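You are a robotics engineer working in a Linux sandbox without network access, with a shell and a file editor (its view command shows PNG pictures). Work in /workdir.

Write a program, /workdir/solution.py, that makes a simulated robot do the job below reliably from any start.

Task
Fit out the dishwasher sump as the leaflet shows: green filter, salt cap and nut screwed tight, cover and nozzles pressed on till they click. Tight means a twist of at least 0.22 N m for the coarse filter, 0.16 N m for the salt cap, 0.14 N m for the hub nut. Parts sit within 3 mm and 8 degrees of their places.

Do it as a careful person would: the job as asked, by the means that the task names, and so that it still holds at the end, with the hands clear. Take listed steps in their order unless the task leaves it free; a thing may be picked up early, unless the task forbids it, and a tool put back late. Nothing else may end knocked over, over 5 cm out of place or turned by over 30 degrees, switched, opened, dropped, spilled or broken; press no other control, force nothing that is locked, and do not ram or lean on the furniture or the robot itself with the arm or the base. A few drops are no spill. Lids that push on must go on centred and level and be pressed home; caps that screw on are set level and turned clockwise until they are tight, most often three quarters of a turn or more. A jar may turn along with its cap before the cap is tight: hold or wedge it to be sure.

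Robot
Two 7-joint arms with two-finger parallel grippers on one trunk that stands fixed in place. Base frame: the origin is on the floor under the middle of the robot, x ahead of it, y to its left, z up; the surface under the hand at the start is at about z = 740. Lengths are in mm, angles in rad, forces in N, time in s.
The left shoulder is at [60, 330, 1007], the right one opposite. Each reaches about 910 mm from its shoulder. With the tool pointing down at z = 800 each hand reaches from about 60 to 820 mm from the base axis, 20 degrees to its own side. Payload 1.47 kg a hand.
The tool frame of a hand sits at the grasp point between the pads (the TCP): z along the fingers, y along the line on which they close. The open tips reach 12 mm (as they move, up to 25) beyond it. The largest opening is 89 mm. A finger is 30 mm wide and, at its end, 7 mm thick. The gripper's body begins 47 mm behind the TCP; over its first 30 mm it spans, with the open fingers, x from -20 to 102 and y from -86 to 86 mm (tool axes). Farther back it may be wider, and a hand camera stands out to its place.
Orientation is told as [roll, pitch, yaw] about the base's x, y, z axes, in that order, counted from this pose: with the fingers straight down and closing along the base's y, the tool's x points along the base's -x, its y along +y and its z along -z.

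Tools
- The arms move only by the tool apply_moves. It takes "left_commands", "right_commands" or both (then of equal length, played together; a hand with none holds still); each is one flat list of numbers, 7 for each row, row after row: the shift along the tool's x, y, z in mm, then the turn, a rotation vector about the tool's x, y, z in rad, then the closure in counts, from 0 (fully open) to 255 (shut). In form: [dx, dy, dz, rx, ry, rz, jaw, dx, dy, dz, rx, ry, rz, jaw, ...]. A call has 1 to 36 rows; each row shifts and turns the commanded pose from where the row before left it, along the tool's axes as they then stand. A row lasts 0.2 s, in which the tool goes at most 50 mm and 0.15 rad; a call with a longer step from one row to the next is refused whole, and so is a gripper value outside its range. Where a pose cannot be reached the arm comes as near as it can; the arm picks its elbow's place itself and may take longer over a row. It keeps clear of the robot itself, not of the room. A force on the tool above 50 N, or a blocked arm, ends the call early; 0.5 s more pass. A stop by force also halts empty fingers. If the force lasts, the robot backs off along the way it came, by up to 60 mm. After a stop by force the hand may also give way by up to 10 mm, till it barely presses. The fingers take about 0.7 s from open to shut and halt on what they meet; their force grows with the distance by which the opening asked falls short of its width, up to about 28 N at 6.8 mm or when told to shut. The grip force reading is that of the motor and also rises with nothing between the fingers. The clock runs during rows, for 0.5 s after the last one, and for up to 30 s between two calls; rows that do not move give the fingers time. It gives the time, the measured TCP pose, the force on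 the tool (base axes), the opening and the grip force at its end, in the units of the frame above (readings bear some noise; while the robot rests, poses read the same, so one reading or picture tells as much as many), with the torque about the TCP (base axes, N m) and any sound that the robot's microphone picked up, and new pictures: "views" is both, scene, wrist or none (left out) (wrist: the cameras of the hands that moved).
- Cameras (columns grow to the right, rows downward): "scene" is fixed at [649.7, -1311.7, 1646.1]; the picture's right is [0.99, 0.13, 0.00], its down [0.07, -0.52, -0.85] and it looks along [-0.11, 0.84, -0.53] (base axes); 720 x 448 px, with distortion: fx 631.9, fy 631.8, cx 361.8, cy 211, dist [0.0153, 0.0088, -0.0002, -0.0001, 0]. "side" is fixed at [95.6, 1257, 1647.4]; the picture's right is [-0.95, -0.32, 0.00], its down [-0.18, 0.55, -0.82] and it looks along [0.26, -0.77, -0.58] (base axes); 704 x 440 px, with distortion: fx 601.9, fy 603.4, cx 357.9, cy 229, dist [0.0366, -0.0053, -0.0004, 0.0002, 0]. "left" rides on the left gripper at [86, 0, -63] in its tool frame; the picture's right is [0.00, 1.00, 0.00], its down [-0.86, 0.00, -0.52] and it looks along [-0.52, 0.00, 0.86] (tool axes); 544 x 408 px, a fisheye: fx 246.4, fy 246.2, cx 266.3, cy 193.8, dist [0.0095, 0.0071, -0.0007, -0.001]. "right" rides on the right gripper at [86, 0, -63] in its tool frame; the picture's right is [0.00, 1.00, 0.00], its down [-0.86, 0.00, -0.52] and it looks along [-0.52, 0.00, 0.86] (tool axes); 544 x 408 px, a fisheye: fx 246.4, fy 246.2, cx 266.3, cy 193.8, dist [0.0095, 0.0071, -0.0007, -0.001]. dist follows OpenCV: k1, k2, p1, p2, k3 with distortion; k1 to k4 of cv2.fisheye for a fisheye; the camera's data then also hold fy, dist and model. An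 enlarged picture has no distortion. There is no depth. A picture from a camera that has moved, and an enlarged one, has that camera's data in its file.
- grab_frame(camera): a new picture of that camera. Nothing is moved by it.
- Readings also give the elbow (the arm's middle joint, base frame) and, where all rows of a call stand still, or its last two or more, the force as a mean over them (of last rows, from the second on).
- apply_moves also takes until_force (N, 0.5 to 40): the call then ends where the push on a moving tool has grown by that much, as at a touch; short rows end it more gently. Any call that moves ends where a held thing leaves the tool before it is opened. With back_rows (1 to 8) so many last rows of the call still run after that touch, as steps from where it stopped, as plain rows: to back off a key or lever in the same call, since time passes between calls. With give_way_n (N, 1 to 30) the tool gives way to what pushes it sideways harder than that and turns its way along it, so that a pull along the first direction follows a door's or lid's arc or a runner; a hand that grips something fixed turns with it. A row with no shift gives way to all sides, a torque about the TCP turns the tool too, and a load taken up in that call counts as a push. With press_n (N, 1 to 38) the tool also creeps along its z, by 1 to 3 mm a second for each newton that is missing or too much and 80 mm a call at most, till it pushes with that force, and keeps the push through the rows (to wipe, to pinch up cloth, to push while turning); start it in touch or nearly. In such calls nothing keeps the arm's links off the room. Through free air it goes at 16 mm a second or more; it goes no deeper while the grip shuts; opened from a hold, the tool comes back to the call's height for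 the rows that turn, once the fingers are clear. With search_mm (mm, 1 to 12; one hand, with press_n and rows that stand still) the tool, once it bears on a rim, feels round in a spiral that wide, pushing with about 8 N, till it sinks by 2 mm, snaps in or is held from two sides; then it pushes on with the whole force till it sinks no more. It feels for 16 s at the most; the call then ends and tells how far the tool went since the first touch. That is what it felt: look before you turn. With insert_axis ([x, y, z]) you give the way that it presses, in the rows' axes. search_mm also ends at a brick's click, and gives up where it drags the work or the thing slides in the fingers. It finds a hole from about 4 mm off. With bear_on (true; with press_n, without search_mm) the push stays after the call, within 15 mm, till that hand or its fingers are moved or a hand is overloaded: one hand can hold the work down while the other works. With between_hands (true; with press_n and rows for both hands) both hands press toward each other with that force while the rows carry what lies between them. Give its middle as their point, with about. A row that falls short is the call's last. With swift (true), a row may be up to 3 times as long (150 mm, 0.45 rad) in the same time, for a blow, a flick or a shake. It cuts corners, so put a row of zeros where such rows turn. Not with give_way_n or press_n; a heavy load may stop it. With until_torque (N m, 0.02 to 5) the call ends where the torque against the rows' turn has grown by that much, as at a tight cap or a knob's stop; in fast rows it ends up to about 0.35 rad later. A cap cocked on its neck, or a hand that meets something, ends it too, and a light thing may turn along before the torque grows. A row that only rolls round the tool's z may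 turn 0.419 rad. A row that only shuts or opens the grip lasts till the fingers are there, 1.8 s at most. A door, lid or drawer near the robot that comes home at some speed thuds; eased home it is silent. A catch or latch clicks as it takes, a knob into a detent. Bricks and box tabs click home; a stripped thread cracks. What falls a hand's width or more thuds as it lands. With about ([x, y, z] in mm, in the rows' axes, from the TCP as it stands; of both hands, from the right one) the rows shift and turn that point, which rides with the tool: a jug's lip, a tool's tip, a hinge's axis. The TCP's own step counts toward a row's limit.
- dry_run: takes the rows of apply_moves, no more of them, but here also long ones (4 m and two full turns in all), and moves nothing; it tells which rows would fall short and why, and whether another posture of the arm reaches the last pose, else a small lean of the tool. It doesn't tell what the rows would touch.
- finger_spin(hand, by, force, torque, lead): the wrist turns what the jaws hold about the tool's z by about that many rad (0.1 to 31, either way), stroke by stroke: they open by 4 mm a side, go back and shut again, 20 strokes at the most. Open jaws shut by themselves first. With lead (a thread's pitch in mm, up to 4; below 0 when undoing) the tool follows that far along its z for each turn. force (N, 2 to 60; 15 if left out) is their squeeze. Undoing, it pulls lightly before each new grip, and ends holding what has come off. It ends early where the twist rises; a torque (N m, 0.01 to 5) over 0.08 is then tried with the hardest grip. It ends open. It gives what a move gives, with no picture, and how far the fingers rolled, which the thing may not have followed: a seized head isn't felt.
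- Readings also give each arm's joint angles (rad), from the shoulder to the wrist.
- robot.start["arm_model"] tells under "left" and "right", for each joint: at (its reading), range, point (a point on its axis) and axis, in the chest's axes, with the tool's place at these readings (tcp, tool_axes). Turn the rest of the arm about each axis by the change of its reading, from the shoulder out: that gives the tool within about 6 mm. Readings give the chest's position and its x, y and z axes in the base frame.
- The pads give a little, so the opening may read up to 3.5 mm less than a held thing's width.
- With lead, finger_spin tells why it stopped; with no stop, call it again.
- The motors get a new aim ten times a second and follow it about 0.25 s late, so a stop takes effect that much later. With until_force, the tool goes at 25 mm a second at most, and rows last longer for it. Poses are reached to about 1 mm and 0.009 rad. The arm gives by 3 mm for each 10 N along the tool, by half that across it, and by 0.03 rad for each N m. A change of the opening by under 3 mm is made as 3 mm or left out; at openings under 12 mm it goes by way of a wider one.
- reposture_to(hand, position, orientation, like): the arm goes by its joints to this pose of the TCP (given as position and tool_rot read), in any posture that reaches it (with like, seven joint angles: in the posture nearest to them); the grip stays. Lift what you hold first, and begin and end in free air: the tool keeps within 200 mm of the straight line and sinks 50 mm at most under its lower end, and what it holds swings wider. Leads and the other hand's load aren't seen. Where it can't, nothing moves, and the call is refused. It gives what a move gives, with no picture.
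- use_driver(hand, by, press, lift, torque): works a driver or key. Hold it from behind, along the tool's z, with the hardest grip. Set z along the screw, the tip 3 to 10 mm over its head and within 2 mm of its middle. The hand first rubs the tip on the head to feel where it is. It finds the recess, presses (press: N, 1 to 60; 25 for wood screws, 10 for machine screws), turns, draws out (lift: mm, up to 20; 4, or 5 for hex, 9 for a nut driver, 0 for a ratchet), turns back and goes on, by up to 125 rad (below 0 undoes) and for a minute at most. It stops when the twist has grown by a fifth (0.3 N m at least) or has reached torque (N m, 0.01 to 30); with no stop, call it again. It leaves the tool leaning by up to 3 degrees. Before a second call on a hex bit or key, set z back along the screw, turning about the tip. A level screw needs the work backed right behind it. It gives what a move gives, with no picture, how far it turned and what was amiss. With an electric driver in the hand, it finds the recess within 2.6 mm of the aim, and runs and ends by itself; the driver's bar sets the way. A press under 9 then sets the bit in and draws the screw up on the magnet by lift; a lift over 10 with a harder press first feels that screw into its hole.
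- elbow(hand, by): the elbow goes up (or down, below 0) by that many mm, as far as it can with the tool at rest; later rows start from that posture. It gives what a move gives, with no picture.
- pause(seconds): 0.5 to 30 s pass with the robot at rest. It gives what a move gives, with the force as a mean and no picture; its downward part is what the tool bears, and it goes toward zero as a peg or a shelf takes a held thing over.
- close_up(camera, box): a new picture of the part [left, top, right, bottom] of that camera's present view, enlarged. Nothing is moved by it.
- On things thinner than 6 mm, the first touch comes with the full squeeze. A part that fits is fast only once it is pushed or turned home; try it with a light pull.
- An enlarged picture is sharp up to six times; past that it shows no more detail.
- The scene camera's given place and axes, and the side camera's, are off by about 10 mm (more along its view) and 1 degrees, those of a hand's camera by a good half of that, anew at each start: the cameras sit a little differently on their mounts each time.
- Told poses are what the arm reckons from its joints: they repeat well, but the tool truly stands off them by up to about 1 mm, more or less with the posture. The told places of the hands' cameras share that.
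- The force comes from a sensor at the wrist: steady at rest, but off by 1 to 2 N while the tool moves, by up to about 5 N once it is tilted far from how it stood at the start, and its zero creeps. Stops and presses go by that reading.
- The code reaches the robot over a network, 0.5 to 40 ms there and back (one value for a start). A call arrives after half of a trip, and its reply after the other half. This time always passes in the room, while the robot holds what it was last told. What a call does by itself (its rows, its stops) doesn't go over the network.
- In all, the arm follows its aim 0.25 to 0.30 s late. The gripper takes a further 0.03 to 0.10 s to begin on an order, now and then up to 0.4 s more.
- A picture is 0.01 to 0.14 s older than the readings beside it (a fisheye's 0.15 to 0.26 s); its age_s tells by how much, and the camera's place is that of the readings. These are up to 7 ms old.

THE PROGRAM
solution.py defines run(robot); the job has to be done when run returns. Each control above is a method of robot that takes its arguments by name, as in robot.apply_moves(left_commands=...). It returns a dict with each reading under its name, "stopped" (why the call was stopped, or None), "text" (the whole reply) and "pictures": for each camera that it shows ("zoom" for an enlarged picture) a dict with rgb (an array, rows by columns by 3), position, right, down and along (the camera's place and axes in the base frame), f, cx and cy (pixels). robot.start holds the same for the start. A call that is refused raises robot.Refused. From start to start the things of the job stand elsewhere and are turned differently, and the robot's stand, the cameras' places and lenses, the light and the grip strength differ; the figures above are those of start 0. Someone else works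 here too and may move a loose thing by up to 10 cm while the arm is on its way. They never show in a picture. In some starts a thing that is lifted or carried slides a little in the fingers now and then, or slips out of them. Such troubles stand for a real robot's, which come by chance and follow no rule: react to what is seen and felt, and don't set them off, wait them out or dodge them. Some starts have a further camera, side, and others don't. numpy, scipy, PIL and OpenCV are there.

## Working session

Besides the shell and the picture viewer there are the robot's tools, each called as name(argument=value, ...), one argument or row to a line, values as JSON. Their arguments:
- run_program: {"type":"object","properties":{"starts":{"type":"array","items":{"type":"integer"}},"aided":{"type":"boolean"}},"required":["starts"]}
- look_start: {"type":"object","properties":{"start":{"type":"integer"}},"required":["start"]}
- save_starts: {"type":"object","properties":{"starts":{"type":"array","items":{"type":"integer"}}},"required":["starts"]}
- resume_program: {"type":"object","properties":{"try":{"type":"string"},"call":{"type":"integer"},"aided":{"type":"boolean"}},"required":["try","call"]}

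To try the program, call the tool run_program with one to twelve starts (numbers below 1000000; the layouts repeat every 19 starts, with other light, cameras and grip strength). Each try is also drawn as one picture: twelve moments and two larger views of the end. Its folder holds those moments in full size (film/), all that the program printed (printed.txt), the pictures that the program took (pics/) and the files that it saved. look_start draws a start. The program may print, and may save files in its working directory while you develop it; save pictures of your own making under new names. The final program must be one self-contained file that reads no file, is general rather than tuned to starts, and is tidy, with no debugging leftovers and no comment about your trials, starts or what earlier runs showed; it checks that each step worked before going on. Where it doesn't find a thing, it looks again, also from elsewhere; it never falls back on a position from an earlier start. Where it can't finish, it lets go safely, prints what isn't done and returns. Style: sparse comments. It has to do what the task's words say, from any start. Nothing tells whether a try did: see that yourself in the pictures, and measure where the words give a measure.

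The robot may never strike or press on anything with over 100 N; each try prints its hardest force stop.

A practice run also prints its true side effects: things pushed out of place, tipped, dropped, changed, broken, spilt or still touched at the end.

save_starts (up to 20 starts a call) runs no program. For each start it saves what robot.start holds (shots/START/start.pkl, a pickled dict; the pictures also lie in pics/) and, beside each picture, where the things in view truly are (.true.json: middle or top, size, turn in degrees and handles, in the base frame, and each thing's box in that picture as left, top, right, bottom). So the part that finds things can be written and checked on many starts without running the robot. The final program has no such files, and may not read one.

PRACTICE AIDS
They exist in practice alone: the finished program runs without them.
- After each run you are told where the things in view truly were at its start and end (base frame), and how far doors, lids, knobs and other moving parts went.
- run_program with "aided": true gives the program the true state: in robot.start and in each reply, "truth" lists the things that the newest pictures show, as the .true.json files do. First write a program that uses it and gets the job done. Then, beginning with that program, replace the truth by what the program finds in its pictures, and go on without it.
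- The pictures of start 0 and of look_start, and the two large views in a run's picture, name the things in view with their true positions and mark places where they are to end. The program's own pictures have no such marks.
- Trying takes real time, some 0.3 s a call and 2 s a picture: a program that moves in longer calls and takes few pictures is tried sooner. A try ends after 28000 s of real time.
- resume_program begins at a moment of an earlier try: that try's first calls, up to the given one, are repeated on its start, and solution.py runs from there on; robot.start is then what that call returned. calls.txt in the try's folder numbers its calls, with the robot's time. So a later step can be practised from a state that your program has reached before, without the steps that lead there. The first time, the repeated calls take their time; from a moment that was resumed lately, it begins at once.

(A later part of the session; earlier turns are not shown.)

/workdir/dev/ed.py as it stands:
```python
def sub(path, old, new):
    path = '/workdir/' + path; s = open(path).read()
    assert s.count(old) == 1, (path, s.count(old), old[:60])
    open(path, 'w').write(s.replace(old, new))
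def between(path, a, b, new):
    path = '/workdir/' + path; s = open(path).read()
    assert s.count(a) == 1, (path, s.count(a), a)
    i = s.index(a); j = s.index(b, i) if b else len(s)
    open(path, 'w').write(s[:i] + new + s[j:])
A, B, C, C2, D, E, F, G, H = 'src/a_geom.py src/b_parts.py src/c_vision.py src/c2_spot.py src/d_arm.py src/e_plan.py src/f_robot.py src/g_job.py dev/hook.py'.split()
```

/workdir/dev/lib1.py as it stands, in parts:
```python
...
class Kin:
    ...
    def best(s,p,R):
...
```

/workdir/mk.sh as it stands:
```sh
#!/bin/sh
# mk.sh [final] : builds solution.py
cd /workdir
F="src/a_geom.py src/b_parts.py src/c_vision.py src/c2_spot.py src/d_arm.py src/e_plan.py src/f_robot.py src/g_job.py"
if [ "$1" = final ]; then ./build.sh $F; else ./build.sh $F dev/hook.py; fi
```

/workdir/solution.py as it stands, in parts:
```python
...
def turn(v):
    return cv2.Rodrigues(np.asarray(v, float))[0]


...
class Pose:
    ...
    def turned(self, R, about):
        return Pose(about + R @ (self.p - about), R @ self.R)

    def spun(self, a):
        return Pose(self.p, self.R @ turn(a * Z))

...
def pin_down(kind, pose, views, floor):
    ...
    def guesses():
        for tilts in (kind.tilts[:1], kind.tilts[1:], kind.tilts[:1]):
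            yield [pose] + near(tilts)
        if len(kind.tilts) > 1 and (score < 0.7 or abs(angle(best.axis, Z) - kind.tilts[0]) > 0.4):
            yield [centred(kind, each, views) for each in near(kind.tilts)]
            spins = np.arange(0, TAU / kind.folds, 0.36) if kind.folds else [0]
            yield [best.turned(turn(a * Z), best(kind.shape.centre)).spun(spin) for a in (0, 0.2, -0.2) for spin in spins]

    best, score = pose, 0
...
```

```bash
cd /workdir && L=runs/060_start163/log.txt; sed -n '1108,1135p' $L | cut -c1-170 | grep -v "regain\|repos"; grep -n "heard\|thud" $L | cut -c1-200 | head -20; n=$(grep -n "===== orange" $L | tail -1 | cut -d: -f1); tail -n +$n $L | head -12 | cut -c1-170
```

```text
1002 1378.9   DROPPED teal nozzle f 0.12 [ 338.74 -173.38  906.97] tilt 101.3>78 yaw -69.5
1003 1380.3       . r apply 1  [ 343.3 -144.   919.1] F [-0.3 -0.4 -0.2] Tz 0.0 w 0.0 
1003 1380.3   ! SETBACK in plug the teal nozzle slipped from the fingers
1003 1380.3 > withdraw 
1004 1381.6       . r apply 4  [ 343.7 -144.1  960. ] F [-0.2 -0.1 -0.4] Tz 0.01 w 0.0 
1005 1383.0       . r apply 1  [ 343.8 -144.1  959.9] F [-0.4 -0.3 -0.3] Tz 0.0 w 88.7 
1011 1391.1     fit#182 sight_arm spray arm v [158, 159] score 0.64 [597.22 -73.35 845.  ] tilt 0.4>14 yaw -87.1 moved [0.37 0.37 0.35] [-0.09  0.37  0.22]
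1011 1391.1 > settings  teal nozzle
1011 1391.1 < settings  cpu 0.3
1011 1391.1 > search teal nozzle
1017 1401.7     fit#183 spot teal nozzle v [160] score 0.75 [ 315.01 -447.21  753.64] tilt 20.4>90 yaw -0.4 moved [-2.96 16.62 14.96] [-16.28 -88.91  15.65]
1017 1401.7     fit#184 spot teal nozzle v [160] score 1.06 [ 308.42 -416.24  752.59] tilt 39.9>87 yaw -1.6 moved [-1.2   2.81 12.03] [-31.95 -84.31  30.25]
1017 1401.7     fit#185 spot teal nozzle v [160] score 0.62 [ 309.1  -419.24  735.8 ] tilt 13.8>67 yaw 85.6 moved [  2.15 -14.81  -2.51] [ 58.55 -58.49  67.76]
1017 1401.7 > study right teal nozzle
1023 1414.0     fit#186 pin_down teal nozzle v [162, 163] score 0.05 [ 309.73 -419.28  742.83] tilt 84.4>102 yaw 106.2 moved [ -1.38   0.61 -17.12] [-42.15  78.37  54.25]
1023 1414.0     fit#187 pin_down teal nozzle v [162, 163] score 0.06 [ 307.57 -412.29  759.56] tilt 171.9>-177 yaw -180.0 moved [ -2.79  -3.18 -12.35] [   2.64 -163.36   
1023 1414.0     fit#188 pin_down teal nozzle v [162, 163] score 0.09 [ 304.9  -400.77  748.72] tilt 108.8>-88 yaw 103.0 moved [ -3.48  -1.98 -15.86] [103.7   65.98 -95.74
1023 1414.0     fit#189 pin_down teal nozzle v [162, 163] score 1.20 [ 324.5  -438.04  749.16] tilt 90.1>150 yaw 53.3 moved [ 2.45 -3.77  0.14] [ -0.57  -1.43 149.98]
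483: 440  615.6       . l apply 1  [ 496.4 -115.4  849. ] F [-3.8  4.9 15.8] Tz -0.02 w 0.0 heard: snap
611: 556  775.5       . l apply 1  [598.7 216.  917.6] F [ 0.8  0.  -0.2] Tz -0.01 w 16.0 heard: thud
1106:1001 1377.8       . r apply 1  [ 343.3 -144.   919.1] F [-0.2 -0.3 -0.2] Tz 0.01 w 30.4 heard: thud
1107:1002 1378.9       . pause heard: thud
1224:1099 1515.5       . r apply 1  [577.4 -13.9 876.6] F [-1.  -1.4 10.8] Tz -0.05 w 18.0 heard: snap
1302:1169 1589.7       . l apply 1  [ 585.  -137.4  876.7] F [ 0.5  0.8 10.8] Tz 0.2 w 17.7 heard: snap
1345:1205 1639.3       . r apply 1  [ 590.8 -402.1  931.8] F [ 0.1 -0.7 -0.7] Tz -0.02 w 29.9 heard: thud
1422:1274 1718.0       . r apply 1  [ 598.5 -186.8  874. ] F [ 0.8  0.4 10. ] Tz 0.03 w 17.7 heard: snap
1495:1339 1783.2       . r apply 1  [577.2  21.1 874.3] F [ 0.1 -1.9 10.8] Tz 0.08 w 17.7 heard: snap
1575:1413 1860.8       . l apply 1  [594.6  79.3 871.2] F [ 1.2 -1.6  9. ] Tz 0.0 w 17.7 heard: snap
1424 1871.5 ===== orange nozzle cpu 227
1424 1871.5 > settings  orange nozzle
1424 1871.5 < settings  cpu 0.4
1424 1871.5 > study right orange nozzle
1425 1874.2       . l repos 0  [416.9 288.2 991.3] F [ 0.7 -0.8 -0.3] Tz 0.03 w 88.7 
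1426 1876.0       . l repos 0  [ 249.7  520.  1059.4] F [ 0.8 -0.6 -0.3] Tz 0.02 w 88.7 
1427 1877.9       . r repos 0  [ 317.1 -326.5  808.5] F [ 0.4 -0.9 -0.2] Tz -0.05 w 88.7 
1430 1881.7       . r repos 0  [ 333.5 -322.4  803.3] F [ 0.3 -0.7 -0.3] Tz -0.04 w 88.7 
1432 1882.8     fit#254 pin_down orange nozzle v [215, 216] score 0.00 [ 317.28 -332.82  757.09] tilt 134.0>-169 yaw 0.6 moved [ 1.4  -2.04 -0.45] [-35.22 -33.77  54.63]
1432 1882.8     fit#255 pin_down orange nozzle v [215, 216] score 0.00 [ 316.12 -336.63  737.21] tilt 44.5>176 yaw -178.8 moved [ 0.3  -3.88 -4.83] [ 9.44 49.58 54.98]
1432 1882.8     fit#256 pin_down orange nozzle v [215, 216] score 0.00 [ 310.31 -327.59  748.66] tilt 104.2>-110 yaw 55.5 moved [-1.4  -5.4  -3.93] [-17.96 -18.94 122.12]
1432 1882.8     fit#257 pin_down orange nozzle v [215, 216] score 0.02 [ 294.55 -345.06  752.05] tilt 75.9>77 yaw 69.7 moved [-1.98 -0.23  5.73] [  7.97 -13.14  76.39]
```

```bash
cd /workdir && cat > /tmp/e4.py <<'EOF'
from ed import *
sub(C2, '''            yield [best.turned(turn(a * Z), best(kind.shape.centre)).spun(spin) for a in (0, 0.2, -0.2) for spin in spins]
''', '''            yield [best.turned(turn((a + half) * Z), best(kind.shape.centre)).spun(spin)
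                   for a, half, spin in itertools.product((0, 0.2, -0.2), (0, np.pi), spins)]
''')
EOF
./py /tmp/e4.py; echo '{}' > dev/config.json; ./mk.sh; ./mk.sh final; cp solution.py keep/final_061.py; sed -n 1,58p solution.py; python3 -m pyflakes solution.py 2>&1 | head; awk 'length>135' solution.py | wc -l
```

```text
2143 solution.py
1996 solution.py
import collections
import contextlib
import copy
import functools
import itertools

import cv2
import numpy as np
from scipy import ndimage
from scipy.spatial.transform import Rotation

X, Y, Z = np.eye(3)
DOWN = np.diag([-1.0, 1.0, -1.0])
TAU = 2 * np.pi


# ---------------------------------------------------------------- geometry

def unit(v):
    v = np.asarray(v, float)
    return v / (np.linalg.norm(v, axis=-1, keepdims=True) + 1e-12)


def norm(v):
    return float(np.linalg.norm(v))


def turn(v):
    return cv2.Rodrigues(np.asarray(v, float))[0]


def turn_of(R):
    return Rotation.from_matrix(R).as_rotvec()


def angle(a, b):
    return float(np.arccos(np.clip(unit(a) @ unit(b), -1, 1)))


def swing(a, b):
    """The shortest rotation that takes direction a to direction b."""
    axis = np.cross(a, b)
    if norm(axis) < 1e-9:
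        axis = np.cross(a, X if abs(a[0]) < 0.9 else Y)
    return turn(unit(axis) * angle(a, b))


def heading(a):
    return np.array([np.cos(a), np.sin(a), 0.0])


def bearing(v):
    return float(np.arctan2(v[1], v[0]))


def wrap(a, period=TAU):
    return (a + period / 2) % period - period / 2

python3.13: No module named pyflakes
2
```

run_program(
  starts=[167,168,170,171,172,173,174,175],
)

```text
start 167: the program ran to its end; ended at 1668 s after 1336 calls; force stops 0; side effects: none; picture: runs/061_start167/film.png
truly, at the start (base frame, mm): dishwasher sump middle [515.0, 110.0, 805.0], turned -90.0 degrees; pump impeller middle [718.0, 425.0, 750.0], turned 128.0 degrees; check valve middle [647.0, 166.0, 754.0], turned 161.0 degrees; sieve plate middle [520.0, 566.0, 756.0], turned -88.0 degrees; fine filter middle [316.0, 547.0, 774.0], turned 86.0 degrees; bearing ring middle [507.0, -197.0, 757.0], turned -88.0 degrees; spare spray arm middle [563.0, -365.0, 754.0], turned -137.0 degrees; pump cover middle [469.0, 310.0, 760.0], turned -81.0 degrees; coarse filter middle [478.0, 419.0, 778.0], turned -89.0 degrees; salt cap middle [564.0, 370.0, 757.0], turned 92.0 degrees; hub nut middle [335.0, -73.0, 753.0], turned 88.0 degrees; orange nozzle middle [558.0, -108.0, 757.0], turned -9.0 degrees; teal nozzle middle [512.0, -130.0, 757.0], turned -132.0 degrees; teal nozzle middle [365.0, 79.0, 749.0], turned -162.0 degrees; teal nozzle middle [327.0, -234.0, 749.0], turned -43.0 degrees; teal nozzle middle [387.0, 116.0, 749.0], turned 72.0 degrees
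truly, at the end (base frame, mm): dishwasher sump middle [515.0, 110.0, 805.0], turned -90.0 degrees; pump impeller middle [472.0, 75.0, 810.0], turned 93.0 degrees; check valve middle [472.0, 18.0, 804.0], turned 140.0 degrees; sieve plate middle [503.0, 166.0, 809.0], turned -90.0 degrees; fine filter middle [503.0, 166.0, 784.0], turned 9.0 degrees; bearing ring middle [575.0, 111.0, 842.0], turned -67.0 degrees; spare spray arm middle [575.0, 110.0, 853.0], turned 90.0 degrees; pump cover middle [472.0, 74.0, 813.0], turned -109.0 degrees; coarse filter middle [502.0, 165.0, 804.0], turned -91.0 degrees; salt cap middle [569.0, 28.0, 809.0], turned -85.0 degrees; hub nut middle [575.0, 110.0, 870.0], turned -114.0 degrees; orange nozzle middle [574.0, 245.0, 863.0], turned 107.0 degrees; teal nozzle middle [575.0, 165.0, 863.0], turned 167.0 degrees; teal nozzle middle [574.0, 205.0, 864.0], turned 107.0 degrees; teal nozzle middle [576.0, 15.0, 863.0], turned 174.0 degrees; teal nozzle middle [575.0, 55.0, 863.0], turned -138.0 degrees
The salt cap is tight at 0.26 N m.
The coarse filter is tight at 0.46 N m.
The hub nut is tight at 0.24 N m.

start 168: the program ran to its end; ended at 1624 s after 1319 calls; force stops 0; side effects: none; picture: runs/061_start168/film.png
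truly, at the start (base frame, mm): dishwasher sump middle [589.0, -73.0, 805.0], turned -112.0 degrees; pump impeller middle [647.0, 227.0, 758.0], turned 93.0 degrees; check valve middle [738.0, 162.0, 754.0], turned -77.0 degrees; sieve plate middle [567.0, 407.0, 756.0], turned -161.0 degrees; fine filter middle [399.0, 411.0, 775.0], turned -85.0 degrees; bearing ring middle [576.0, -421.0, 757.0], turned -92.0 degrees; spare spray arm middle [563.0, -510.0, 756.0], turned -2.0 degrees; pump cover middle [409.0, 228.0, 760.0], turned -48.0 degrees; coarse filter middle [557.0, 247.0, 778.0], turned 64.0 degrees; salt cap middle [390.0, -62.0, 749.0], turned -41.0 degrees; hub nut middle [399.0, -417.0, 754.0], turned -78.0 degrees; orange nozzle middle [388.0, -379.0, 749.0], turned -115.0 degrees; teal nozzle middle [472.0, -256.0, 749.0], turned -112.0 degrees; teal nozzle middle [561.0, -261.0, 749.0], turned -160.0 degrees; teal nozzle middle [406.0, -181.0, 749.0], turned 84.0 degrees; teal nozzle middle [467.0, -587.0, 749.0], turned -41.0 degrees
truly, at the end (base frame, mm): dishwasher sump middle [589.0, -74.0, 805.0], turned -112.0 degrees; pump impeller middle [535.0, -92.0, 810.0], turned 56.0 degrees; check valve middle [515.0, -143.0, 804.0], turned -111.0 degrees; sieve plate middle [597.0, -18.0, 809.0], turned -112.0 degrees; fine filter middle [597.0, -18.0, 784.0], turned 173.0 degrees; bearing ring middle [644.0, -95.0, 842.0], turned -58.0 degrees; spare spray arm middle [644.0, -96.0, 853.0], turned 68.0 degrees; pump cover middle [535.0, -91.0, 813.0], turned -67.0 degrees; coarse filter middle [597.0, -18.0, 804.0], turned 69.0 degrees; salt cap middle [608.0, -170.0, 809.0], turned 139.0 degrees; hub nut middle [644.0, -96.0, 870.0],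 turned 102.0 degrees; orange nozzle middle [594.0, -220.0, 863.0], turned -42.0 degrees; teal nozzle middle [665.0, -45.0, 863.0], turned 153.0 degrees; teal nozzle middle [609.0, -183.0, 863.0], turned -96.0 degrees; teal nozzle middle [624.0, -147.0, 863.0], turned 177.0 degrees; teal nozzle middle [679.0, -8.0, 863.0], turned -36.0 degrees
The salt cap is tight at 0.30 N m.
The coarse filter is tight at 0.43 N m.
The hub nut is tight at 0.37 N m.

start 170: the program ran to its end; ended at 1584 s after 1260 calls; force stops 0; side effects: none; picture: runs/061_start170/film.png
truly, at the start (base frame, mm): dishwasher sump middle [598.0, -8.0, 805.0], turned 89.0 degrees; pump impeller middle [418.0, 249.0, 758.0], turned -14.0 degrees; check valve middle [348.0, 119.0, 754.0], turned -82.0 degrees; sieve plate middle [620.0, 384.0, 760.0], turned -115.0 degrees; fine filter middle [466.0, 425.0, 775.0], turned -101.0 degrees; bearing ring middle [573.0, -345.0, 757.0], turned -90.0 degrees; spare spray arm middle [563.0, -435.0, 756.0], turned 0.0 degrees; pump cover middle [762.0, 201.0, 752.0], turned 154.0 degrees; coarse filter middle [492.0, 308.0, 778.0], turned 30.0 degrees; salt cap middle [426.0, 11.0, 749.0], turned 146.0 degrees; hub nut middle [522.0, -564.0, 748.0], turned -63.0 degrees; orange nozzle middle [692.0, -160.0, 749.0], turned -1.0 degrees; teal nozzle middle [380.0, -70.0, 749.0], turned -61.0 degrees; teal nozzle middle [499.0, -175.0, 749.0], turned 116.0 degrees; teal nozzle middle [530.0, -509.0, 749.0], turned -145.0 degrees; teal nozzle middle [636.0, -357.0, 757.0], turned -64.0 degrees
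truly, at the end (base frame, mm): dishwasher sump middle [598.0, -8.0, 805.0], turned 89.0 degrees; pump impeller middle [642.0, 27.0, 810.0], turned -28.0 degrees; check valve middle [642.0, 83.0, 804.0], turned -66.0 degrees; sieve plate middle [611.0, -63.0, 809.0], turned -91.0 degrees; fine filter middle [611.0, -63.0, 784.0], turned 142.0 degrees; bearing ring middle [538.0, -7.0, 842.0], turned -56.0 degrees; spare spray arm middle [539.0, -7.0, 853.0], turned 89.0 degrees; pump cover middle [642.0, 27.0, 813.0], turned 129.0 degrees; coarse filter middle [611.0, -63.0, 804.0], turned 72.0 degrees; salt cap middle [545.0, 74.0, 809.0], turned -9.0 degrees; hub nut middle [538.0, -7.0, 870.0], turned -180.0 degrees; orange nozzle middle [541.0, 127.0, 863.0], turned 177.0 degrees; teal nozzle middle [539.0, 48.0, 863.0], turned 161.0 degrees; teal nozzle middle [537.0, -102.0, 863.0], turned -108.0 degrees; teal nozzle middle [540.0, 87.0, 863.0], turned 159.0 degrees; teal nozzle middle [538.0, -62.0, 863.0], turned 137.0 degrees
The salt cap is tight at 0.26 N m.
The coarse filter is tight at 0.53 N m.
The hub nut is tight at 0.34 N m.

start 171: the program ran to its end; ended at 1724 s after 1382 calls; force stops 0; side effects: none; picture: runs/061_start171/film.png
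truly, at the start (base frame, mm): dishwasher sump middle [515.0, 110.0, 805.0], turned -90.0 degrees; pump impeller middle [676.0, 384.0, 758.0], turned 147.0 degrees; check valve middle [649.0, 221.0, 754.0], turned 51.0 degrees; sieve plate middle [626.0, 493.0, 764.0], turned -82.0 degrees; fine filter middle [507.0, 549.0, 778.0], turned -13.0 degrees; bearing ring middle [524.0, -235.0, 757.0], turned -94.0 degrees; spare spray arm middle [539.0, -348.0, 756.0], turned 16.0 degrees; pump cover middle [529.0, 288.0, 757.0], turned 19.0 degrees; coarse filter middle [498.0, 429.0, 778.0], turned -89.0 degrees; salt cap middle [351.0, 430.0, 756.0], turned 144.0 degrees; hub nut middle [650.0, -142.0, 756.0], turned -112.0 degrees; orange nozzle middle [352.0, -95.0, 749.0], turned 29.0 degrees; teal nozzle middle [444.0, -59.0, 749.0], turned 103.0 degrees; teal nozzle middle [526.0, -45.0, 749.0], turned -3.0 degrees; teal nozzle middle [498.0, -159.0, 757.0], turned -150.0 degrees; teal nozzle middle [378.0, -37.0, 749.0], turned 153.0 degrees
truly, at the end (base frame, mm): dishwasher sump middle [515.0, 110.0, 805.0], turned -90.0 degrees; pump impeller middle [472.0, 75.0, 810.0], turned 112.0 degrees; check valve middle [472.0, 18.0, 804.0], turned 23.0 degrees; sieve plate middle [502.0, 165.0, 809.0], turned -90.0 degrees; fine filter middle [502.0, 165.0, 784.0], turned -60.0 degrees; bearing ring middle [575.0, 111.0, 842.0], turned -125.0 degrees; spare spray arm middle [575.0, 111.0, 853.0], turned 90.0 degrees; pump cover middle [472.0, 74.0, 813.0], turned 10.0 degrees; coarse filter middle [502.0, 165.0, 804.0], turned -91.0 degrees; salt cap middle [569.0, 28.0, 809.0], turned -129.0 degrees; hub nut middle [575.0, 110.0, 870.0], turned 96.0 degrees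; orange nozzle middle [575.0, -24.0, 863.0], turned -106.0 degrees; teal nozzle middle [575.0, 165.0, 863.0], turned 173.0 degrees; teal nozzle middle [575.0, 56.0, 863.0], turned -165.0 degrees; teal nozzle middle [575.0, 16.0, 863.0], turned 159.0 degrees; teal nozzle middle [575.0, 205.0, 863.0], turned 73.0 degrees
The salt cap is tight at 0.26 N m.
The coarse filter is tight at 0.49 N m.
Setback: the bearing ring slipped from the fingers.
The hub nut is tight at 0.24 N m.

start 172: the program ran to its end; ended at 1690 s after 1364 calls; force stops 0; side effects: none; picture: runs/061_start172/film.png
truly, at the start (base frame, mm): dishwasher sump middle [488.0, 20.0, 805.0], turned -91.0 degrees; pump impeller middle [498.0, 473.0, 750.0], turned 22.0 degrees; check valve middle [316.0, 219.0, 754.0], turned -4.0 degrees; sieve plate middle [716.0, 309.0, 754.0], turned 23.0 degrees; fine filter middle [394.0, 247.0, 778.0], turned 5.0 degrees; bearing ring middle [510.0, -305.0, 757.0], turned -90.0 degrees; spare spray arm middle [529.0, -436.0, 756.0], turned 169.0 degrees; pump cover middle [589.0, 206.0, 760.0], turned 10.0 degrees; coarse filter middle [494.0, 294.0, 778.0], turned -87.0 degrees; salt cap middle [388.0, 395.0, 757.0], turned 161.0 degrees; hub nut middle [312.0, -202.0, 748.0], turned -100.0 degrees; orange nozzle middle [312.0, -133.0, 749.0], turned -83.0 degrees; teal nozzle middle [433.0, -150.0, 749.0], turned 131.0 degrees; teal nozzle middle [650.0, -90.0, 749.0], turned -58.0 degrees; teal nozzle middle [596.0, -200.0, 757.0], turned -145.0 degrees; teal nozzle middle [453.0, -190.0, 757.0], turned -99.0 degrees
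truly, at the end (base frame, mm): dishwasher sump middle [488.0, 20.0, 805.0], turned -91.0 degrees; pump impeller middle [444.0, -15.0, 810.0], turned -36.0 degrees; check valve middle [442.0, -71.0, 804.0], turned -36.0 degrees; sieve plate middle [476.0, 76.0, 809.0], turned -92.0 degrees; fine filter middle [476.0, 75.0, 784.0], turned -13.0 degrees; bearing ring middle [548.0, 19.0, 842.0], turned -57.0 degrees; spare spray arm middle [548.0, 19.0, 853.0], turned -91.0 degrees; pump cover middle [444.0, -15.0, 813.0], turned -22.0 degrees; coarse filter middle [477.0, 75.0, 804.0], turned -92.0 degrees; salt cap middle [540.0, -63.0, 809.0], turned -62.0 degrees; hub nut middle [548.0, 19.0, 870.0], turned 114.0 degrees; orange nozzle middle [551.0, 153.0, 863.0], turned 78.0 degrees; teal nozzle middle [549.0, 74.0, 863.0], turned 162.0 degrees; teal nozzle middle [550.0, 114.0, 863.0], turned 164.0 degrees; teal nozzle middle [546.0, -76.0, 863.0], turned 150.0 degrees; teal nozzle middle [546.0, -36.0, 863.0], turned -148.0 degrees
The salt cap is tight at 0.27 N m.
The coarse filter is tight at 0.49 N m.
The hub nut is tight at 0.38 N m.

start 173: the program ran to its end; ended at 1646 s after 1328 calls; force stops 0; side effects: none; picture: runs/061_start173/film.png
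truly, at the start (base frame, mm): dishwasher sump middle [502.0, 75.0, 805.0], turned -95.0 degrees; pump impeller middle [325.0, 299.0, 754.0], turned 98.0 degrees; check valve middle [519.0, 244.0, 751.0], turned -120.0 degrees; sieve plate middle [656.0, 440.0, 761.0], turned -40.0 degrees; fine filter middle [437.0, 527.0, 778.0], turned 109.0 degrees; bearing ring middle [527.0, -281.0, 757.0], turned -92.0 degrees; spare spray arm middle [585.0, -438.0, 753.0], turned 169.0 degrees; pump cover middle [655.0, 287.0, 760.0], turned -167.0 degrees; coarse filter middle [483.0, 396.0, 778.0], turned -93.0 degrees; salt cap middle [357.0, 437.0, 757.0], turned -37.0 degrees; hub nut middle [346.0, 25.0, 748.0], turned 36.0 degrees; orange nozzle middle [577.0, -104.0, 749.0], turned -76.0 degrees; teal nozzle middle [319.0, -375.0, 749.0], turned 102.0 degrees; teal nozzle middle [505.0, -209.0, 757.0], turned -102.0 degrees; teal nozzle middle [595.0, -304.0, 757.0], turned -7.0 degrees; teal nozzle middle [585.0, -221.0, 757.0], turned -125.0 degrees
truly, at the end (base frame, mm): dishwasher sump middle [502.0, 75.0, 805.0], turned -95.0 degrees; pump impeller middle [456.0, 42.0, 810.0], turned 60.0 degrees; check valve middle [451.0, -13.0, 804.0], turned 174.0 degrees; sieve plate middle [494.0, 131.0, 809.0], turned -95.0 degrees; fine filter middle [493.0, 131.0, 784.0], turned 56.0 degrees; bearing ring middle [562.0, 70.0, 842.0], turned -62.0 degrees; spare spray arm middle [561.0, 70.0, 853.0], turned -95.0 degrees; pump cover middle [456.0, 43.0, 813.0], turned 160.0 degrees; coarse filter middle [493.0, 131.0, 804.0], turned -94.0 degrees; salt cap middle [549.0, -11.0, 809.0], turned 128.0 degrees; hub nut middle [562.0, 70.0, 870.0], turned -123.0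 degrees; orange nozzle middle [550.0, -64.0, 863.0], turned -115.0 degrees; teal nozzle middle [553.0, -24.0, 863.0], turned 91.0 degrees; teal nozzle middle [566.0, 125.0, 863.0], turned 168.0 degrees; teal nozzle middle [570.0, 164.0, 863.0], turned 145.0 degrees; teal nozzle middle [557.0, 15.0, 863.0], turned -110.0 degrees
Setback: the check valve slipped from the fingers.
The salt cap is tight at 0.26 N m.
The coarse filter is tight at 0.42 N m.
The hub nut is tight at 0.30 N m.

start 174: the program ran to its end; ended at 1702 s after 1357 calls; force stops 0; side effects: none; picture: runs/061_start174/film.png
truly, at the start (base frame, mm): dishwasher sump middle [480.0, 80.0, 805.0], turned -89.0 degrees; pump impeller middle [312.0, 81.0, 750.0], turned 27.0 degrees; check valve middle [264.0, 424.0, 751.0], turned 103.0 degrees; sieve plate middle [555.0, 519.0, 757.0], turned 163.0 degrees; fine filter middle [423.0, 530.0, 774.0], turned 32.0 degrees; bearing ring middle [460.0, -255.0, 757.0], turned -90.0 degrees; spare spray arm middle [455.0, -412.0, 755.0], turned -42.0 degrees; pump cover middle [312.0, 294.0, 760.0], turned 70.0 degrees; coarse filter middle [481.0, 332.0, 778.0], turned -167.0 degrees; salt cap middle [308.0, 182.0, 749.0], turned -163.0 degrees; hub nut middle [466.0, -95.0, 748.0], turned -76.0 degrees; orange nozzle middle [315.0, -136.0, 757.0], turned -107.0 degrees; teal nozzle middle [282.0, -33.0, 749.0], turned 29.0 degrees; teal nozzle middle [592.0, -49.0, 749.0], turned 86.0 degrees; teal nozzle middle [315.0, 18.0, 749.0], turned -29.0 degrees; teal nozzle middle [509.0, -224.0, 757.0], turned -168.0 degrees
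truly, at the end (base frame, mm): dishwasher sump middle [480.0, 80.0, 805.0], turned -89.0 degrees; pump impeller middle [438.0, 43.0, 810.0], turned 35.0 degrees; check valve middle [439.0, -12.0, 804.0], turned -51.0 degrees; sieve plate middle [466.0, 135.0, 809.0], turned 90.0 degrees; fine filter middle [467.0, 134.0, 784.0], turned -35.0 degrees; bearing ring middle [540.0, 81.0, 842.0], turned 56.0 degrees; spare spray arm middle [540.0, 81.0, 853.0], turned 91.0 degrees; pump cover middle [438.0, 43.0, 813.0], turned 48.0 degrees; coarse filter middle [467.0, 134.0, 804.0], turned -89.0 degrees; salt cap middle [535.0, -2.0, 809.0], turned -51.0 degrees; hub nut middle [540.0, 80.0, 870.0], turned 118.0 degrees; orange nozzle middle [538.0, 215.0, 863.0], turned 58.0 degrees; teal nozzle middle [539.0, 136.0, 863.0], turned 172.0 degrees; teal nozzle middle [541.0, 26.0, 863.0], turned 88.0 degrees; teal nozzle middle [539.0, 175.0, 863.0], turned 96.0 degrees; teal nozzle middle [541.0, -14.0, 863.0], turned -156.0 degrees
The salt cap is tight at 0.29 N m.
The coarse filter is tight at 0.45 N m.
Setback: the bearing ring slipped from the fingers.
The hub nut is tight at 0.31 N m.

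start 175: the program ran to its end; ended at 1928 s after 1438 calls; force stops 0; side effects: none; picture: runs/061_start175/film.png
truly, at the start (base frame, mm): dishwasher sump middle [648.0, -87.0, 805.0], turned 177.0 degrees; pump impeller middle [439.0, 283.0, 755.0], turned -3.0 degrees; check valve middle [468.0, -29.0, 754.0], turned -166.0 degrees; sieve plate middle [713.0, 146.0, 761.0], turned -13.0 degrees; fine filter middle [573.0, 345.0, 778.0], turned 39.0 degrees; bearing ring middle [630.0, -395.0, 757.0], turned -90.0 degrees; spare spray arm middle [619.0, -485.0, 756.0], turned 0.0 degrees; pump cover middle [439.0, 64.0, 752.0], turned -15.0 degrees; coarse filter middle [598.0, 220.0, 778.0], turned 70.0 degrees; salt cap middle [695.0, 352.0, 754.0], turned 46.0 degrees; hub nut middle [475.0, -576.0, 748.0], turned 154.0 degrees; orange nozzle middle [444.0, -237.0, 749.0], turned 27.0 degrees; teal nozzle middle [441.0, -100.0, 749.0], turned 92.0 degrees; teal nozzle middle [654.0, -279.0, 757.0], turned -154.0 degrees; teal nozzle middle [483.0, -74.0, 749.0], turned -167.0 degrees; teal nozzle middle [413.0, -145.0, 749.0], turned -10.0 degrees
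truly, at the end (base frame, mm): dishwasher sump middle [648.0, -88.0, 805.0], turned 177.0 degrees; pump impeller middle [615.0, -42.0, 810.0], turned -49.0 degrees; check valve middle [558.0, -39.0, 804.0], turned -172.0 degrees; sieve plate middle [704.0, -78.0, 809.0], turned -3.0 degrees; fine filter middle [704.0, -78.0, 784.0], turned -109.0 degrees; bearing ring middle [644.0, -148.0, 842.0], turned -65.0 degrees; spare spray arm middle [644.0, -148.0, 853.0], turned -4.0 degrees; pump cover middle [615.0, -43.0, 813.0], turned -12.0 degrees; coarse filter middle [704.0, -78.0, 804.0], turned 177.0 degrees; salt cap middle [563.0, -137.0, 809.0], turned 152.0 degrees; hub nut middle [644.0, -148.0, 870.0], turned 25.0 degrees; orange nozzle middle [510.0, -140.0, 864.0], turned 128.0 degrees; teal nozzle middle [739.0, -154.0, 863.0], turned -99.0 degrees; teal nozzle middle [699.0, -151.0, 863.0], turned -64.0 degrees; teal nozzle middle [589.0, -144.0, 863.0], turned 106.0 degrees; teal nozzle middle [549.0, -142.0, 863.0], turned -112.0 degrees
The salt cap is tight at 0.26 N m.
Setback: the fine filter slipped in the fingers.
Setback: the fine filter slipped from the fingers.
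Setback: the coarse filter slipped from the fingers.
Setback: the coarse filter is no longer where it was.
The coarse filter is tight at 0.41 N m.
The hub nut is tight at 0.29 N m.
Setback: the orange nozzle slipped from the fingers.
```

```bash
cd /workdir; ls runs/061_start170 | head; grep -n "until_torque" runs/061_start170/calls.txt | cut -c1-250 | head -20; head -3 runs/061_start170/calls.txt | cut -c1-300
```

```text
calls.txt
film
film.png
pics
printed.txt
solution.py
1 1.1 s apply_moves
2 2.5 s reposture_to
3 4.4 s reposture_to
```

View /workdir/runs/061_start170/film.png

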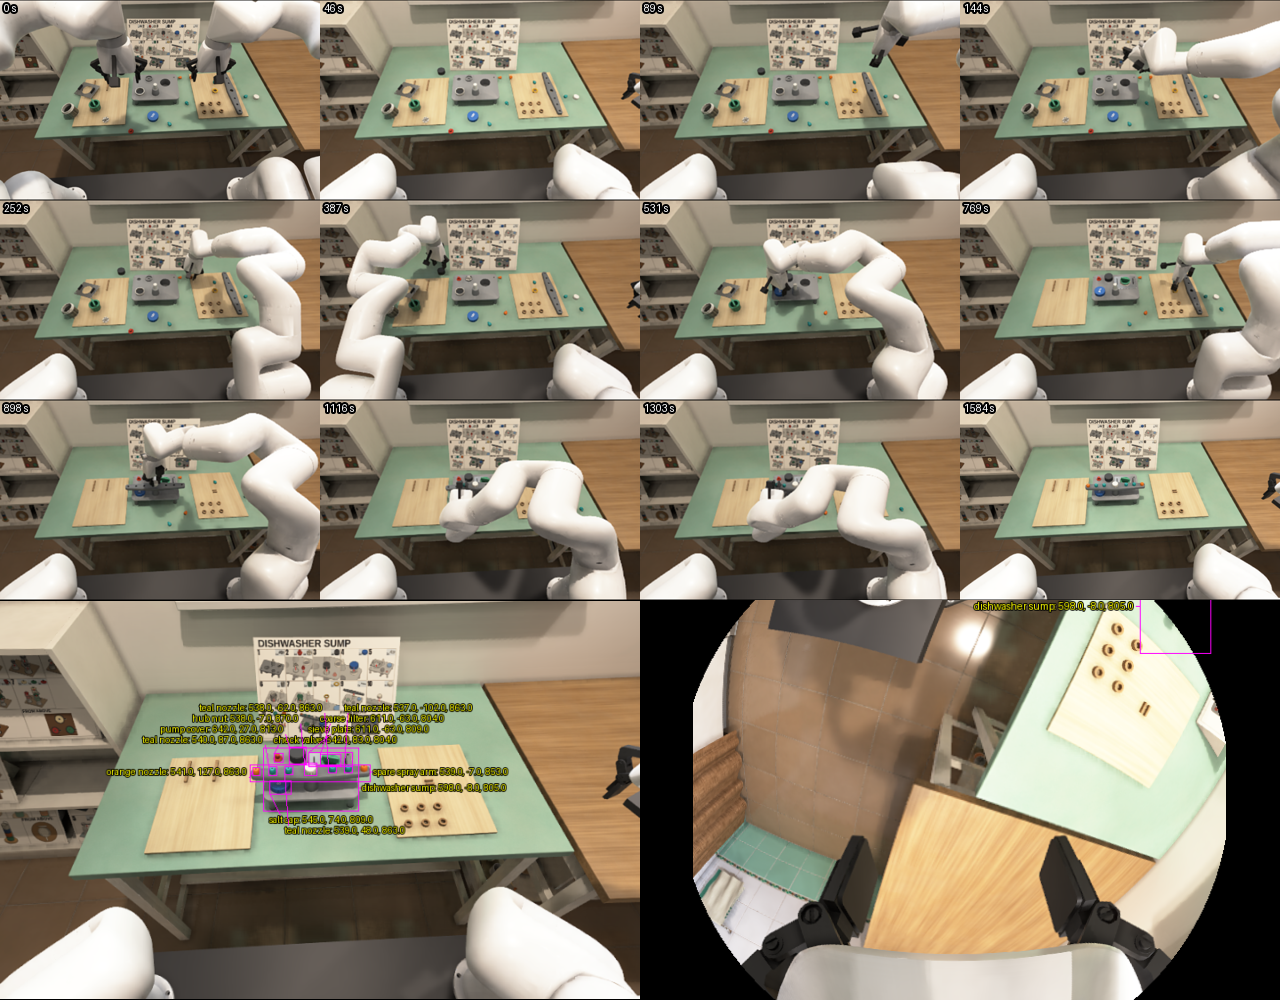

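```bash
cd /workdir && echo '{"steps":7}' > dev/config.json; ./mk.sh
```

```text
2143 solution.py
```

run_program(
  starts=[170,189],
)

```text
start 170: the program ran to its end; ended at 781 s after 597 calls; force stops 0; side effects: none; picture: runs/062_start170/film.png
truly, at the start (base frame, mm): dishwasher sump middle [598.0, -8.0, 805.0], turned 89.0 degrees; pump impeller middle [418.0, 249.0, 758.0], turned -14.0 degrees; check valve middle [348.0, 119.0, 754.0], turned -82.0 degrees; sieve plate middle [620.0, 384.0, 760.0], turned -115.0 degrees; fine filter middle [466.0, 425.0, 775.0], turned -101.0 degrees; bearing ring middle [573.0, -345.0, 757.0], turned -90.0 degrees; spare spray arm middle [563.0, -435.0, 756.0], turned 0.0 degrees; pump cover middle [762.0, 201.0, 752.0], turned 154.0 degrees; coarse filter middle [492.0, 308.0, 778.0], turned 30.0 degrees; salt cap middle [426.0, 11.0, 749.0], turned 146.0 degrees; hub nut middle [522.0, -564.0, 748.0], turned -63.0 degrees; orange nozzle middle [692.0, -160.0, 749.0], turned -1.0 degrees; teal nozzle middle [380.0, -70.0, 749.0], turned -61.0 degrees; teal nozzle middle [499.0, -175.0, 749.0], turned 116.0 degrees; teal nozzle middle [530.0, -509.0, 749.0], turned -145.0 degrees; teal nozzle middle [636.0, -357.0, 757.0], turned -64.0 degrees
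truly, at the end (base frame, mm): dishwasher sump middle [598.0, -8.0, 805.0], turned 89.0 degrees; pump impeller middle [642.0, 27.0, 810.0], turned -33.0 degrees; check valve middle [643.0, 83.0, 804.0], turned -60.0 degrees; sieve plate middle [610.0, -63.0, 809.0], turned 89.0 degrees; fine filter middle [610.0, -63.0, 784.0], turned -170.0 degrees; bearing ring middle [573.0, -345.0, 757.0], turned -90.0 degrees; spare spray arm middle [563.0, -435.0, 756.0], turned 0.0 degrees; pump cover middle [642.0, 27.0, 813.0], turned 135.0 degrees; coarse filter middle [611.0, -63.0, 804.0], turned 88.0 degrees; salt cap middle [546.0, 75.0, 809.0], turned -11.0 degrees; hub nut middle [522.0, -564.0, 748.0], turned -63.0 degrees; orange nozzle middle [692.0, -160.0, 749.0], turned -1.0 degrees; teal nozzle middle [380.0, -70.0, 749.0], turned -61.0 degrees; teal nozzle middle [620.0, -281.0, 757.0], turned 1.0 degrees; teal nozzle middle [530.0, -509.0, 749.0], turned -145.0 degrees; teal nozzle middle [637.0, -361.0, 757.0], turned -79.0 degrees
The salt cap is tight at 0.24 N m.
The coarse filter is tight at 0.52 N m.
Gave up: dev stop. Not done: bearing ring, spray arm, hub nut, teal nozzle, teal nozzle, teal nozzle, teal nozzle, orange nozzle, orange nozzle.

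start 189: the program ran to its end; ended at 782 s after 598 calls; force stops 0; side effects: none; picture: runs/062_start189/film.png
truly, at the start (base frame, mm): dishwasher sump middle [598.0, -8.0, 805.0], turned 89.0 degrees; pump impeller middle [418.0, 249.0, 758.0], turned -14.0 degrees; check valve middle [348.0, 119.0, 754.0], turned -82.0 degrees; sieve plate middle [620.0, 384.0, 760.0], turned -115.0 degrees; fine filter middle [466.0, 425.0, 775.0], turned -101.0 degrees; bearing ring middle [573.0, -345.0, 757.0], turned -90.0 degrees; spare spray arm middle [563.0, -435.0, 756.0], turned 0.0 degrees; pump cover middle [762.0, 201.0, 752.0], turned 154.0 degrees; coarse filter middle [492.0, 308.0, 778.0], turned 30.0 degrees; salt cap middle [426.0, 11.0, 749.0], turned 146.0 degrees; hub nut middle [522.0, -564.0, 748.0], turned -63.0 degrees; orange nozzle middle [692.0, -160.0, 749.0], turned -1.0 degrees; teal nozzle middle [380.0, -70.0, 749.0], turned -61.0 degrees; teal nozzle middle [499.0, -175.0, 749.0], turned 116.0 degrees; teal nozzle middle [530.0, -509.0, 749.0], turned -145.0 degrees; teal nozzle middle [636.0, -357.0, 757.0], turned -64.0 degrees
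truly, at the end (base frame, mm): dishwasher sump middle [598.0, -8.0, 805.0], turned 89.0 degrees; pump impeller middle [642.0, 28.0, 810.0], turned -30.0 degrees; check valve middle [642.0, 83.0, 804.0], turned -67.0 degrees; sieve plate middle [611.0, -64.0, 809.0], turned -91.0 degrees; fine filter middle [610.0, -64.0, 784.0], turned 144.0 degrees; bearing ring middle [573.0, -345.0, 757.0], turned -90.0 degrees; spare spray arm middle [563.0, -435.0, 756.0], turned 0.0 degrees; pump cover middle [642.0, 27.0, 813.0], turned 135.0 degrees; coarse filter middle [610.0, -63.0, 804.0], turned 86.0 degrees; salt cap middle [545.0, 75.0, 809.0], turned -12.0 degrees; hub nut middle [522.0, -564.0, 748.0], turned -63.0 degrees; orange nozzle middle [692.0, -160.0, 749.0], turned -1.0 degrees; teal nozzle middle [380.0, -70.0, 749.0], turned -61.0 degrees; teal nozzle middle [440.0, -161.0, 749.0], turned 150.0 degrees; teal nozzle middle [530.0, -509.0, 749.0], turned -145.0 degrees; teal nozzle middle [637.0, -361.0, 757.0], turned -79.0 degrees
The salt cap is tight at 0.28 N m.
The coarse filter is tight at 0.56 N m.
Gave up: dev stop. Not done: bearing ring, spray arm, hub nut, teal nozzle, teal nozzle, teal nozzle, teal nozzle, orange nozzle, orange nozzle.
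```

```bash
cd /workdir && ls runs/061_start170/pics | wc -l; ls runs/061_start170/pics | grep png | sed -n '1,5p;100,125p' | tr '\n' ' '; L=runs/062_start170/log.txt; n=$(grep -n "===== coarse" $L | cut -d: -f1); tail -n +$n $L | grep -v "repos\|settings" | cut -c1-175 | sed -n '18,75p'
```

```text
366
000_left.png 000_right.png 000_scene.png 000_side.png 014_zoom.png 348_zoom.png 354_zoom.png 361_zoom.png 365_zoom.png 371_zoom.png 372_zoom.png 388_zoom.png 389_zoom.png 398_zoom.png 434_zoom.png 435_zoom.png 440_zoom.png 444_zoom.png 450_zoom.png 454_zoom.png 459_zoom.png 460_zoom.png 476_zoom.png 477_zoom.png 481_zoom.png 484_zoom.png 491_zoom.png 495_zoom.png 502_zoom.png 503_zoom.png 537_zoom.png  532  702.9       . l apply 2  [491.5 307.8 927.2] F [0.  0.3 0. ] Tz 0.01 w 8.2 
 534  706.2       . l apply 2  [610.5 -62.3 903.7] F [ 0.2  0.4 -0.2] Tz 0.02 w 8.2 
 536  707.3     fit#104 check_grip coarse filter v [94] score 0.78 [610.37 -62.51 835.34] tilt 0.4>-89 yaw 6.5 moved [ 0.14 -0.01  0.43] [0.24 0.2  0.33]
 537  707.3     fit#105 sight_sump sump v [95] score 0.78 [586.68  -7.77 740.11] tilt 0.0>172 yaw 88.7 moved [ 0.5  -0.3   0.17] [-0.01 -0.05 -0.05]
 538  708.3       . l apply 2  [610.5 -62.7 891. ] F [0.3 0.2 0.7] Tz 0.01 w 8.2 
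 539  709.1       . l apply 1  [610.4 -62.3 886.1] F [-0.1  0.5  0.3] Tz 0.02 w 8.2 
 540  709.8       . l apply 1  [610.4 -62.5 883.8] F [0.2 0.3 0.4] Tz 0.02 w 8.2 
 541  710.6       . l apply 1  [610.5 -62.5 880.6] F [0.1 0.3 0.5] Tz 0.02 w 8.2 
 542  711.4       . l apply 1  [610.2 -62.4 877.9] F [0.1 0.5 0.6] Tz 0.02 w 8.2 
 543  712.1       . l apply 1  [610.2 -62.4 875.8] F [0.2 0.4 0.4] Tz 0.02 w 8.2 
 544  712.9       . l apply 1  [610.5 -62.4 873.9] F [0.1 0.3 0.5] Tz 0.02 w 8.2 
 545  713.6       . l apply 1  [610.3 -62.6 871. ] F [-0.1  0.4  0.1] Tz 0.02 w 8.2 
 546  714.4       . l apply 1  [610.4 -62.5 868.4] F [0.  0.3 0.6] Tz 0.02 w 8.2 
 547  715.1       . l apply 1  [610.3 -62.6 866.2] F [0.1 0.3 0.6] Tz 0.02 w 8.2 
 548  715.9       . l apply 1  [610.4 -62.5 863.2] F [0.2 0.7 0. ] Tz 0.02 w 8.2 
 549  716.7       . l apply 1  [610.5 -62.3 860.8] F [0.1 0.5 0.4] Tz 0.01 w 8.2 
 550  717.4       . l apply 1  [610.4 -62.4 858.5] F [0.1 0.4 0.6] Tz 0.02 w 8.2 
 551  718.2       . l apply 1  [610.4 -62.3 856.5] F [0.1 0.3 0.5] Tz 0.02 w 8.2 
 552  719.0       . l apply 1  [610.6 -62.5 853.2] F [0.3 0.3 0.6] Tz 0.01 w 8.2 
 553  719.7       . l apply 1  [610.5 -62.3 850.9] F [0.2 0.2 0.6] Tz 0.02 w 8.2 
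 554  720.5       . l apply 1  [610.4 -62.3 848.5] F [0.  0.5 0.5] Tz 0.02 w 8.2 
 555  721.2       . l apply 1  [609.9 -62.9 845.5] F [-1.4  0.4  0.5] Tz 0.02 w 8.2 
 556  722.0       . l apply 1  [609.9 -62.9 845.5] F [-1.8  1.1  3.4] Tz 0.01 w 8.2 
 557  722.7       . l apply 1  [609.9 -62.9 845.5] F [-2.4  1.4  4.8] Tz 0.0 w 8.2 
 558  723.5       . l apply 1  [609.9 -62.9 845.5] F [-3.   2.   6.3] Tz 0.0 w 8.2 
 558  723.5     sink 5 N: at -0.8 felt [-3.3  1.8  5.6] 
 559  724.3       . l apply 1  [609.9 -62.9 845.5] F [ 1.4 -0.3  3.4] Tz 0.0 w 8.2 
 560  725.0       . l apply 1  [609.9 -62.9 845.5] F [ 2.7 -0.9  2.1] Tz -0.01 w 8.2 
 561  725.8       . l apply 1  [609.9 -62.9 845.5] F [ 0.7 -0.1  1.4] Tz 0.01 w 8.2 
 562  726.7       . l apply 1  [609.9 -62.8 845.3] F [0.  0.4 0.6] Tz 0.02 w 22.1 
 563  727.9       . l apply 3  [609.7 -62.4 875.6] F [0.1 0.2 0.5] Tz 0.01 w 22.1 
 563  727.9 > inspect coarse filter 
 564  729.3       . l apply 1  [609.6 -62.3 875.5] F [-0.2  0.3  0.4] Tz 0.01 w 88.7 
 567  732.2     fit#106 sight_sump sump v [96] score 0.68 [587.22  -7.08 740.11] tilt 0.1>-125 yaw 88.8 moved [0.43 0.54 0.  ] [ 0.09 -0.07  0.12]
 568  732.2     fit#107 inspect coarse filter v [97] score 0.72 [610.91 -62.91 776.2 ] tilt 0.3>83 yaw 5.7 moved [-0.15 -0.18  2.09] [-0.27  0.03 -0.32]
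 568  732.2     fit#108 inspect coarse filter v [97] score 0.72 [610.91 -62.92 776.21] tilt 0.3>84 yaw 5.7 moved [-0.15 -0.18 -0.91] [-0.29  0.03 -0.31]
 568  732.2     fit#109 inspect coarse filter v [97] score 0.68 [611.22 -62.36 776.29] tilt 1.1>-129 yaw 8.7 moved [-0.21 -0.22 -3.83] [ 0.83 -0.71  2.69]
 568  732.2     fit#110 inspect coarse filter v [97] score 0.33 [609.39 -64.85 781.03] tilt 4.0>54 yaw 9.4 moved [-0.43 -0.56 -2.16] [-3.18  2.49  3.46]
 568  732.2 > screw coarse filter
 569  733.5       . l apply 1  [628.  -44.5 892.9] F [0.2 0.4 0.8] Tz 0.01 w 59.8 
 570  734.5       . l apply 2  [628.4 -44.3 900.4] F [-0.1  0.4  0.3] Tz 0.02 w 59.8 
 572  737.1       . l apply 2  [610.5 -62.8 875.4] F [0.  0.3 0.3] Tz 0.02 w 59.8 
 574  738.2     fit#111 sight_sump sump v [98] score 0.65 [586.87  -7.2  739.95] tilt 0.1>-108 yaw 88.8 moved [-0.41 -0.33 -0.16] [ 0.13 -0.04 -0.02]
 575  740.4       . l apply 8 {'until_force': 6} [610.8 -62.5 844.7] F [0.2 0.4 0.7] Tz 0.02 w 59.8 
 576  743.4       . l apply 12  [610.5 -62.7 844.8] F [0.3 0.3 0.2] Tz 0.02 w 59.8 
 577  744.9       . l apply 1  [611.  -62.8 845.2] F [ 0.5 -0.1  0.6] Tz 0.02 w 8.2 
 578  750.7       . l apply 26 {'until_torque': 0.13} [609.9 -62.7 843. ] F [-3.  -0.5  0.8] Tz 0.04 w 8.2 
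 579  751.9       . l apply 1  [611.2 -62.8 842.8] F [0.2 0.3 0.3] Tz 0.01 w 59.8 
 580  757.4       . l apply 25  [611.1 -62.5 843.1] F [0.2 0.4 0.5] Tz 0.01 w 59.8 
 581  758.8       . l apply 1  [611.  -63.  842.9] F [0.6 0.  1.1] Tz 0.0 w 8.2 
 582  760.5       . l apply 6 {'until_torque': 0.13} [610.7 -63.3 842.4] F [ 0.2 -1.5  1.2] Tz 0.05 w 8.2 
 583  763.6       . l apply 26 {'until_torque': 0.13} [610.5 -63.4 842. ] F [ 0.2 -1.3  0.5] Tz -0.16 w 8.2 stopped in row 13 (left hand): the torque grew by the amount asked;
 584  764.8       . l apply 3  [610.5 -63.4 842. ] F [ 0.3 -1.8  0.4] Tz 0.21 w 8.2 
 585  765.9       . l apply 3  [610.5 -63.4 842. ] F [ 0.3 -2.   0.4] Tz 0.31 w 8.2 
 586  767.1       . l apply 3  [610.5 -63.3 842. ] F [ 1.1 -2.2  0.6] Tz 0.29 w 8.2 
 587  768.2       . l apply 3  [610.5 -63.3 841.9] F [-1.5  0.9  2. ] Tz 0.53 w 8.5 
 588  769.4       . l apply 1  [610.6 -63.3 842. ] F [0.  0.3 0.5] Tz 0.01 w 59.8 
 589  770.6       . l apply 3  [610.  -63.4 871.9] F [0.1 0.6 0.3] Tz 0.02 w 59.8 
```

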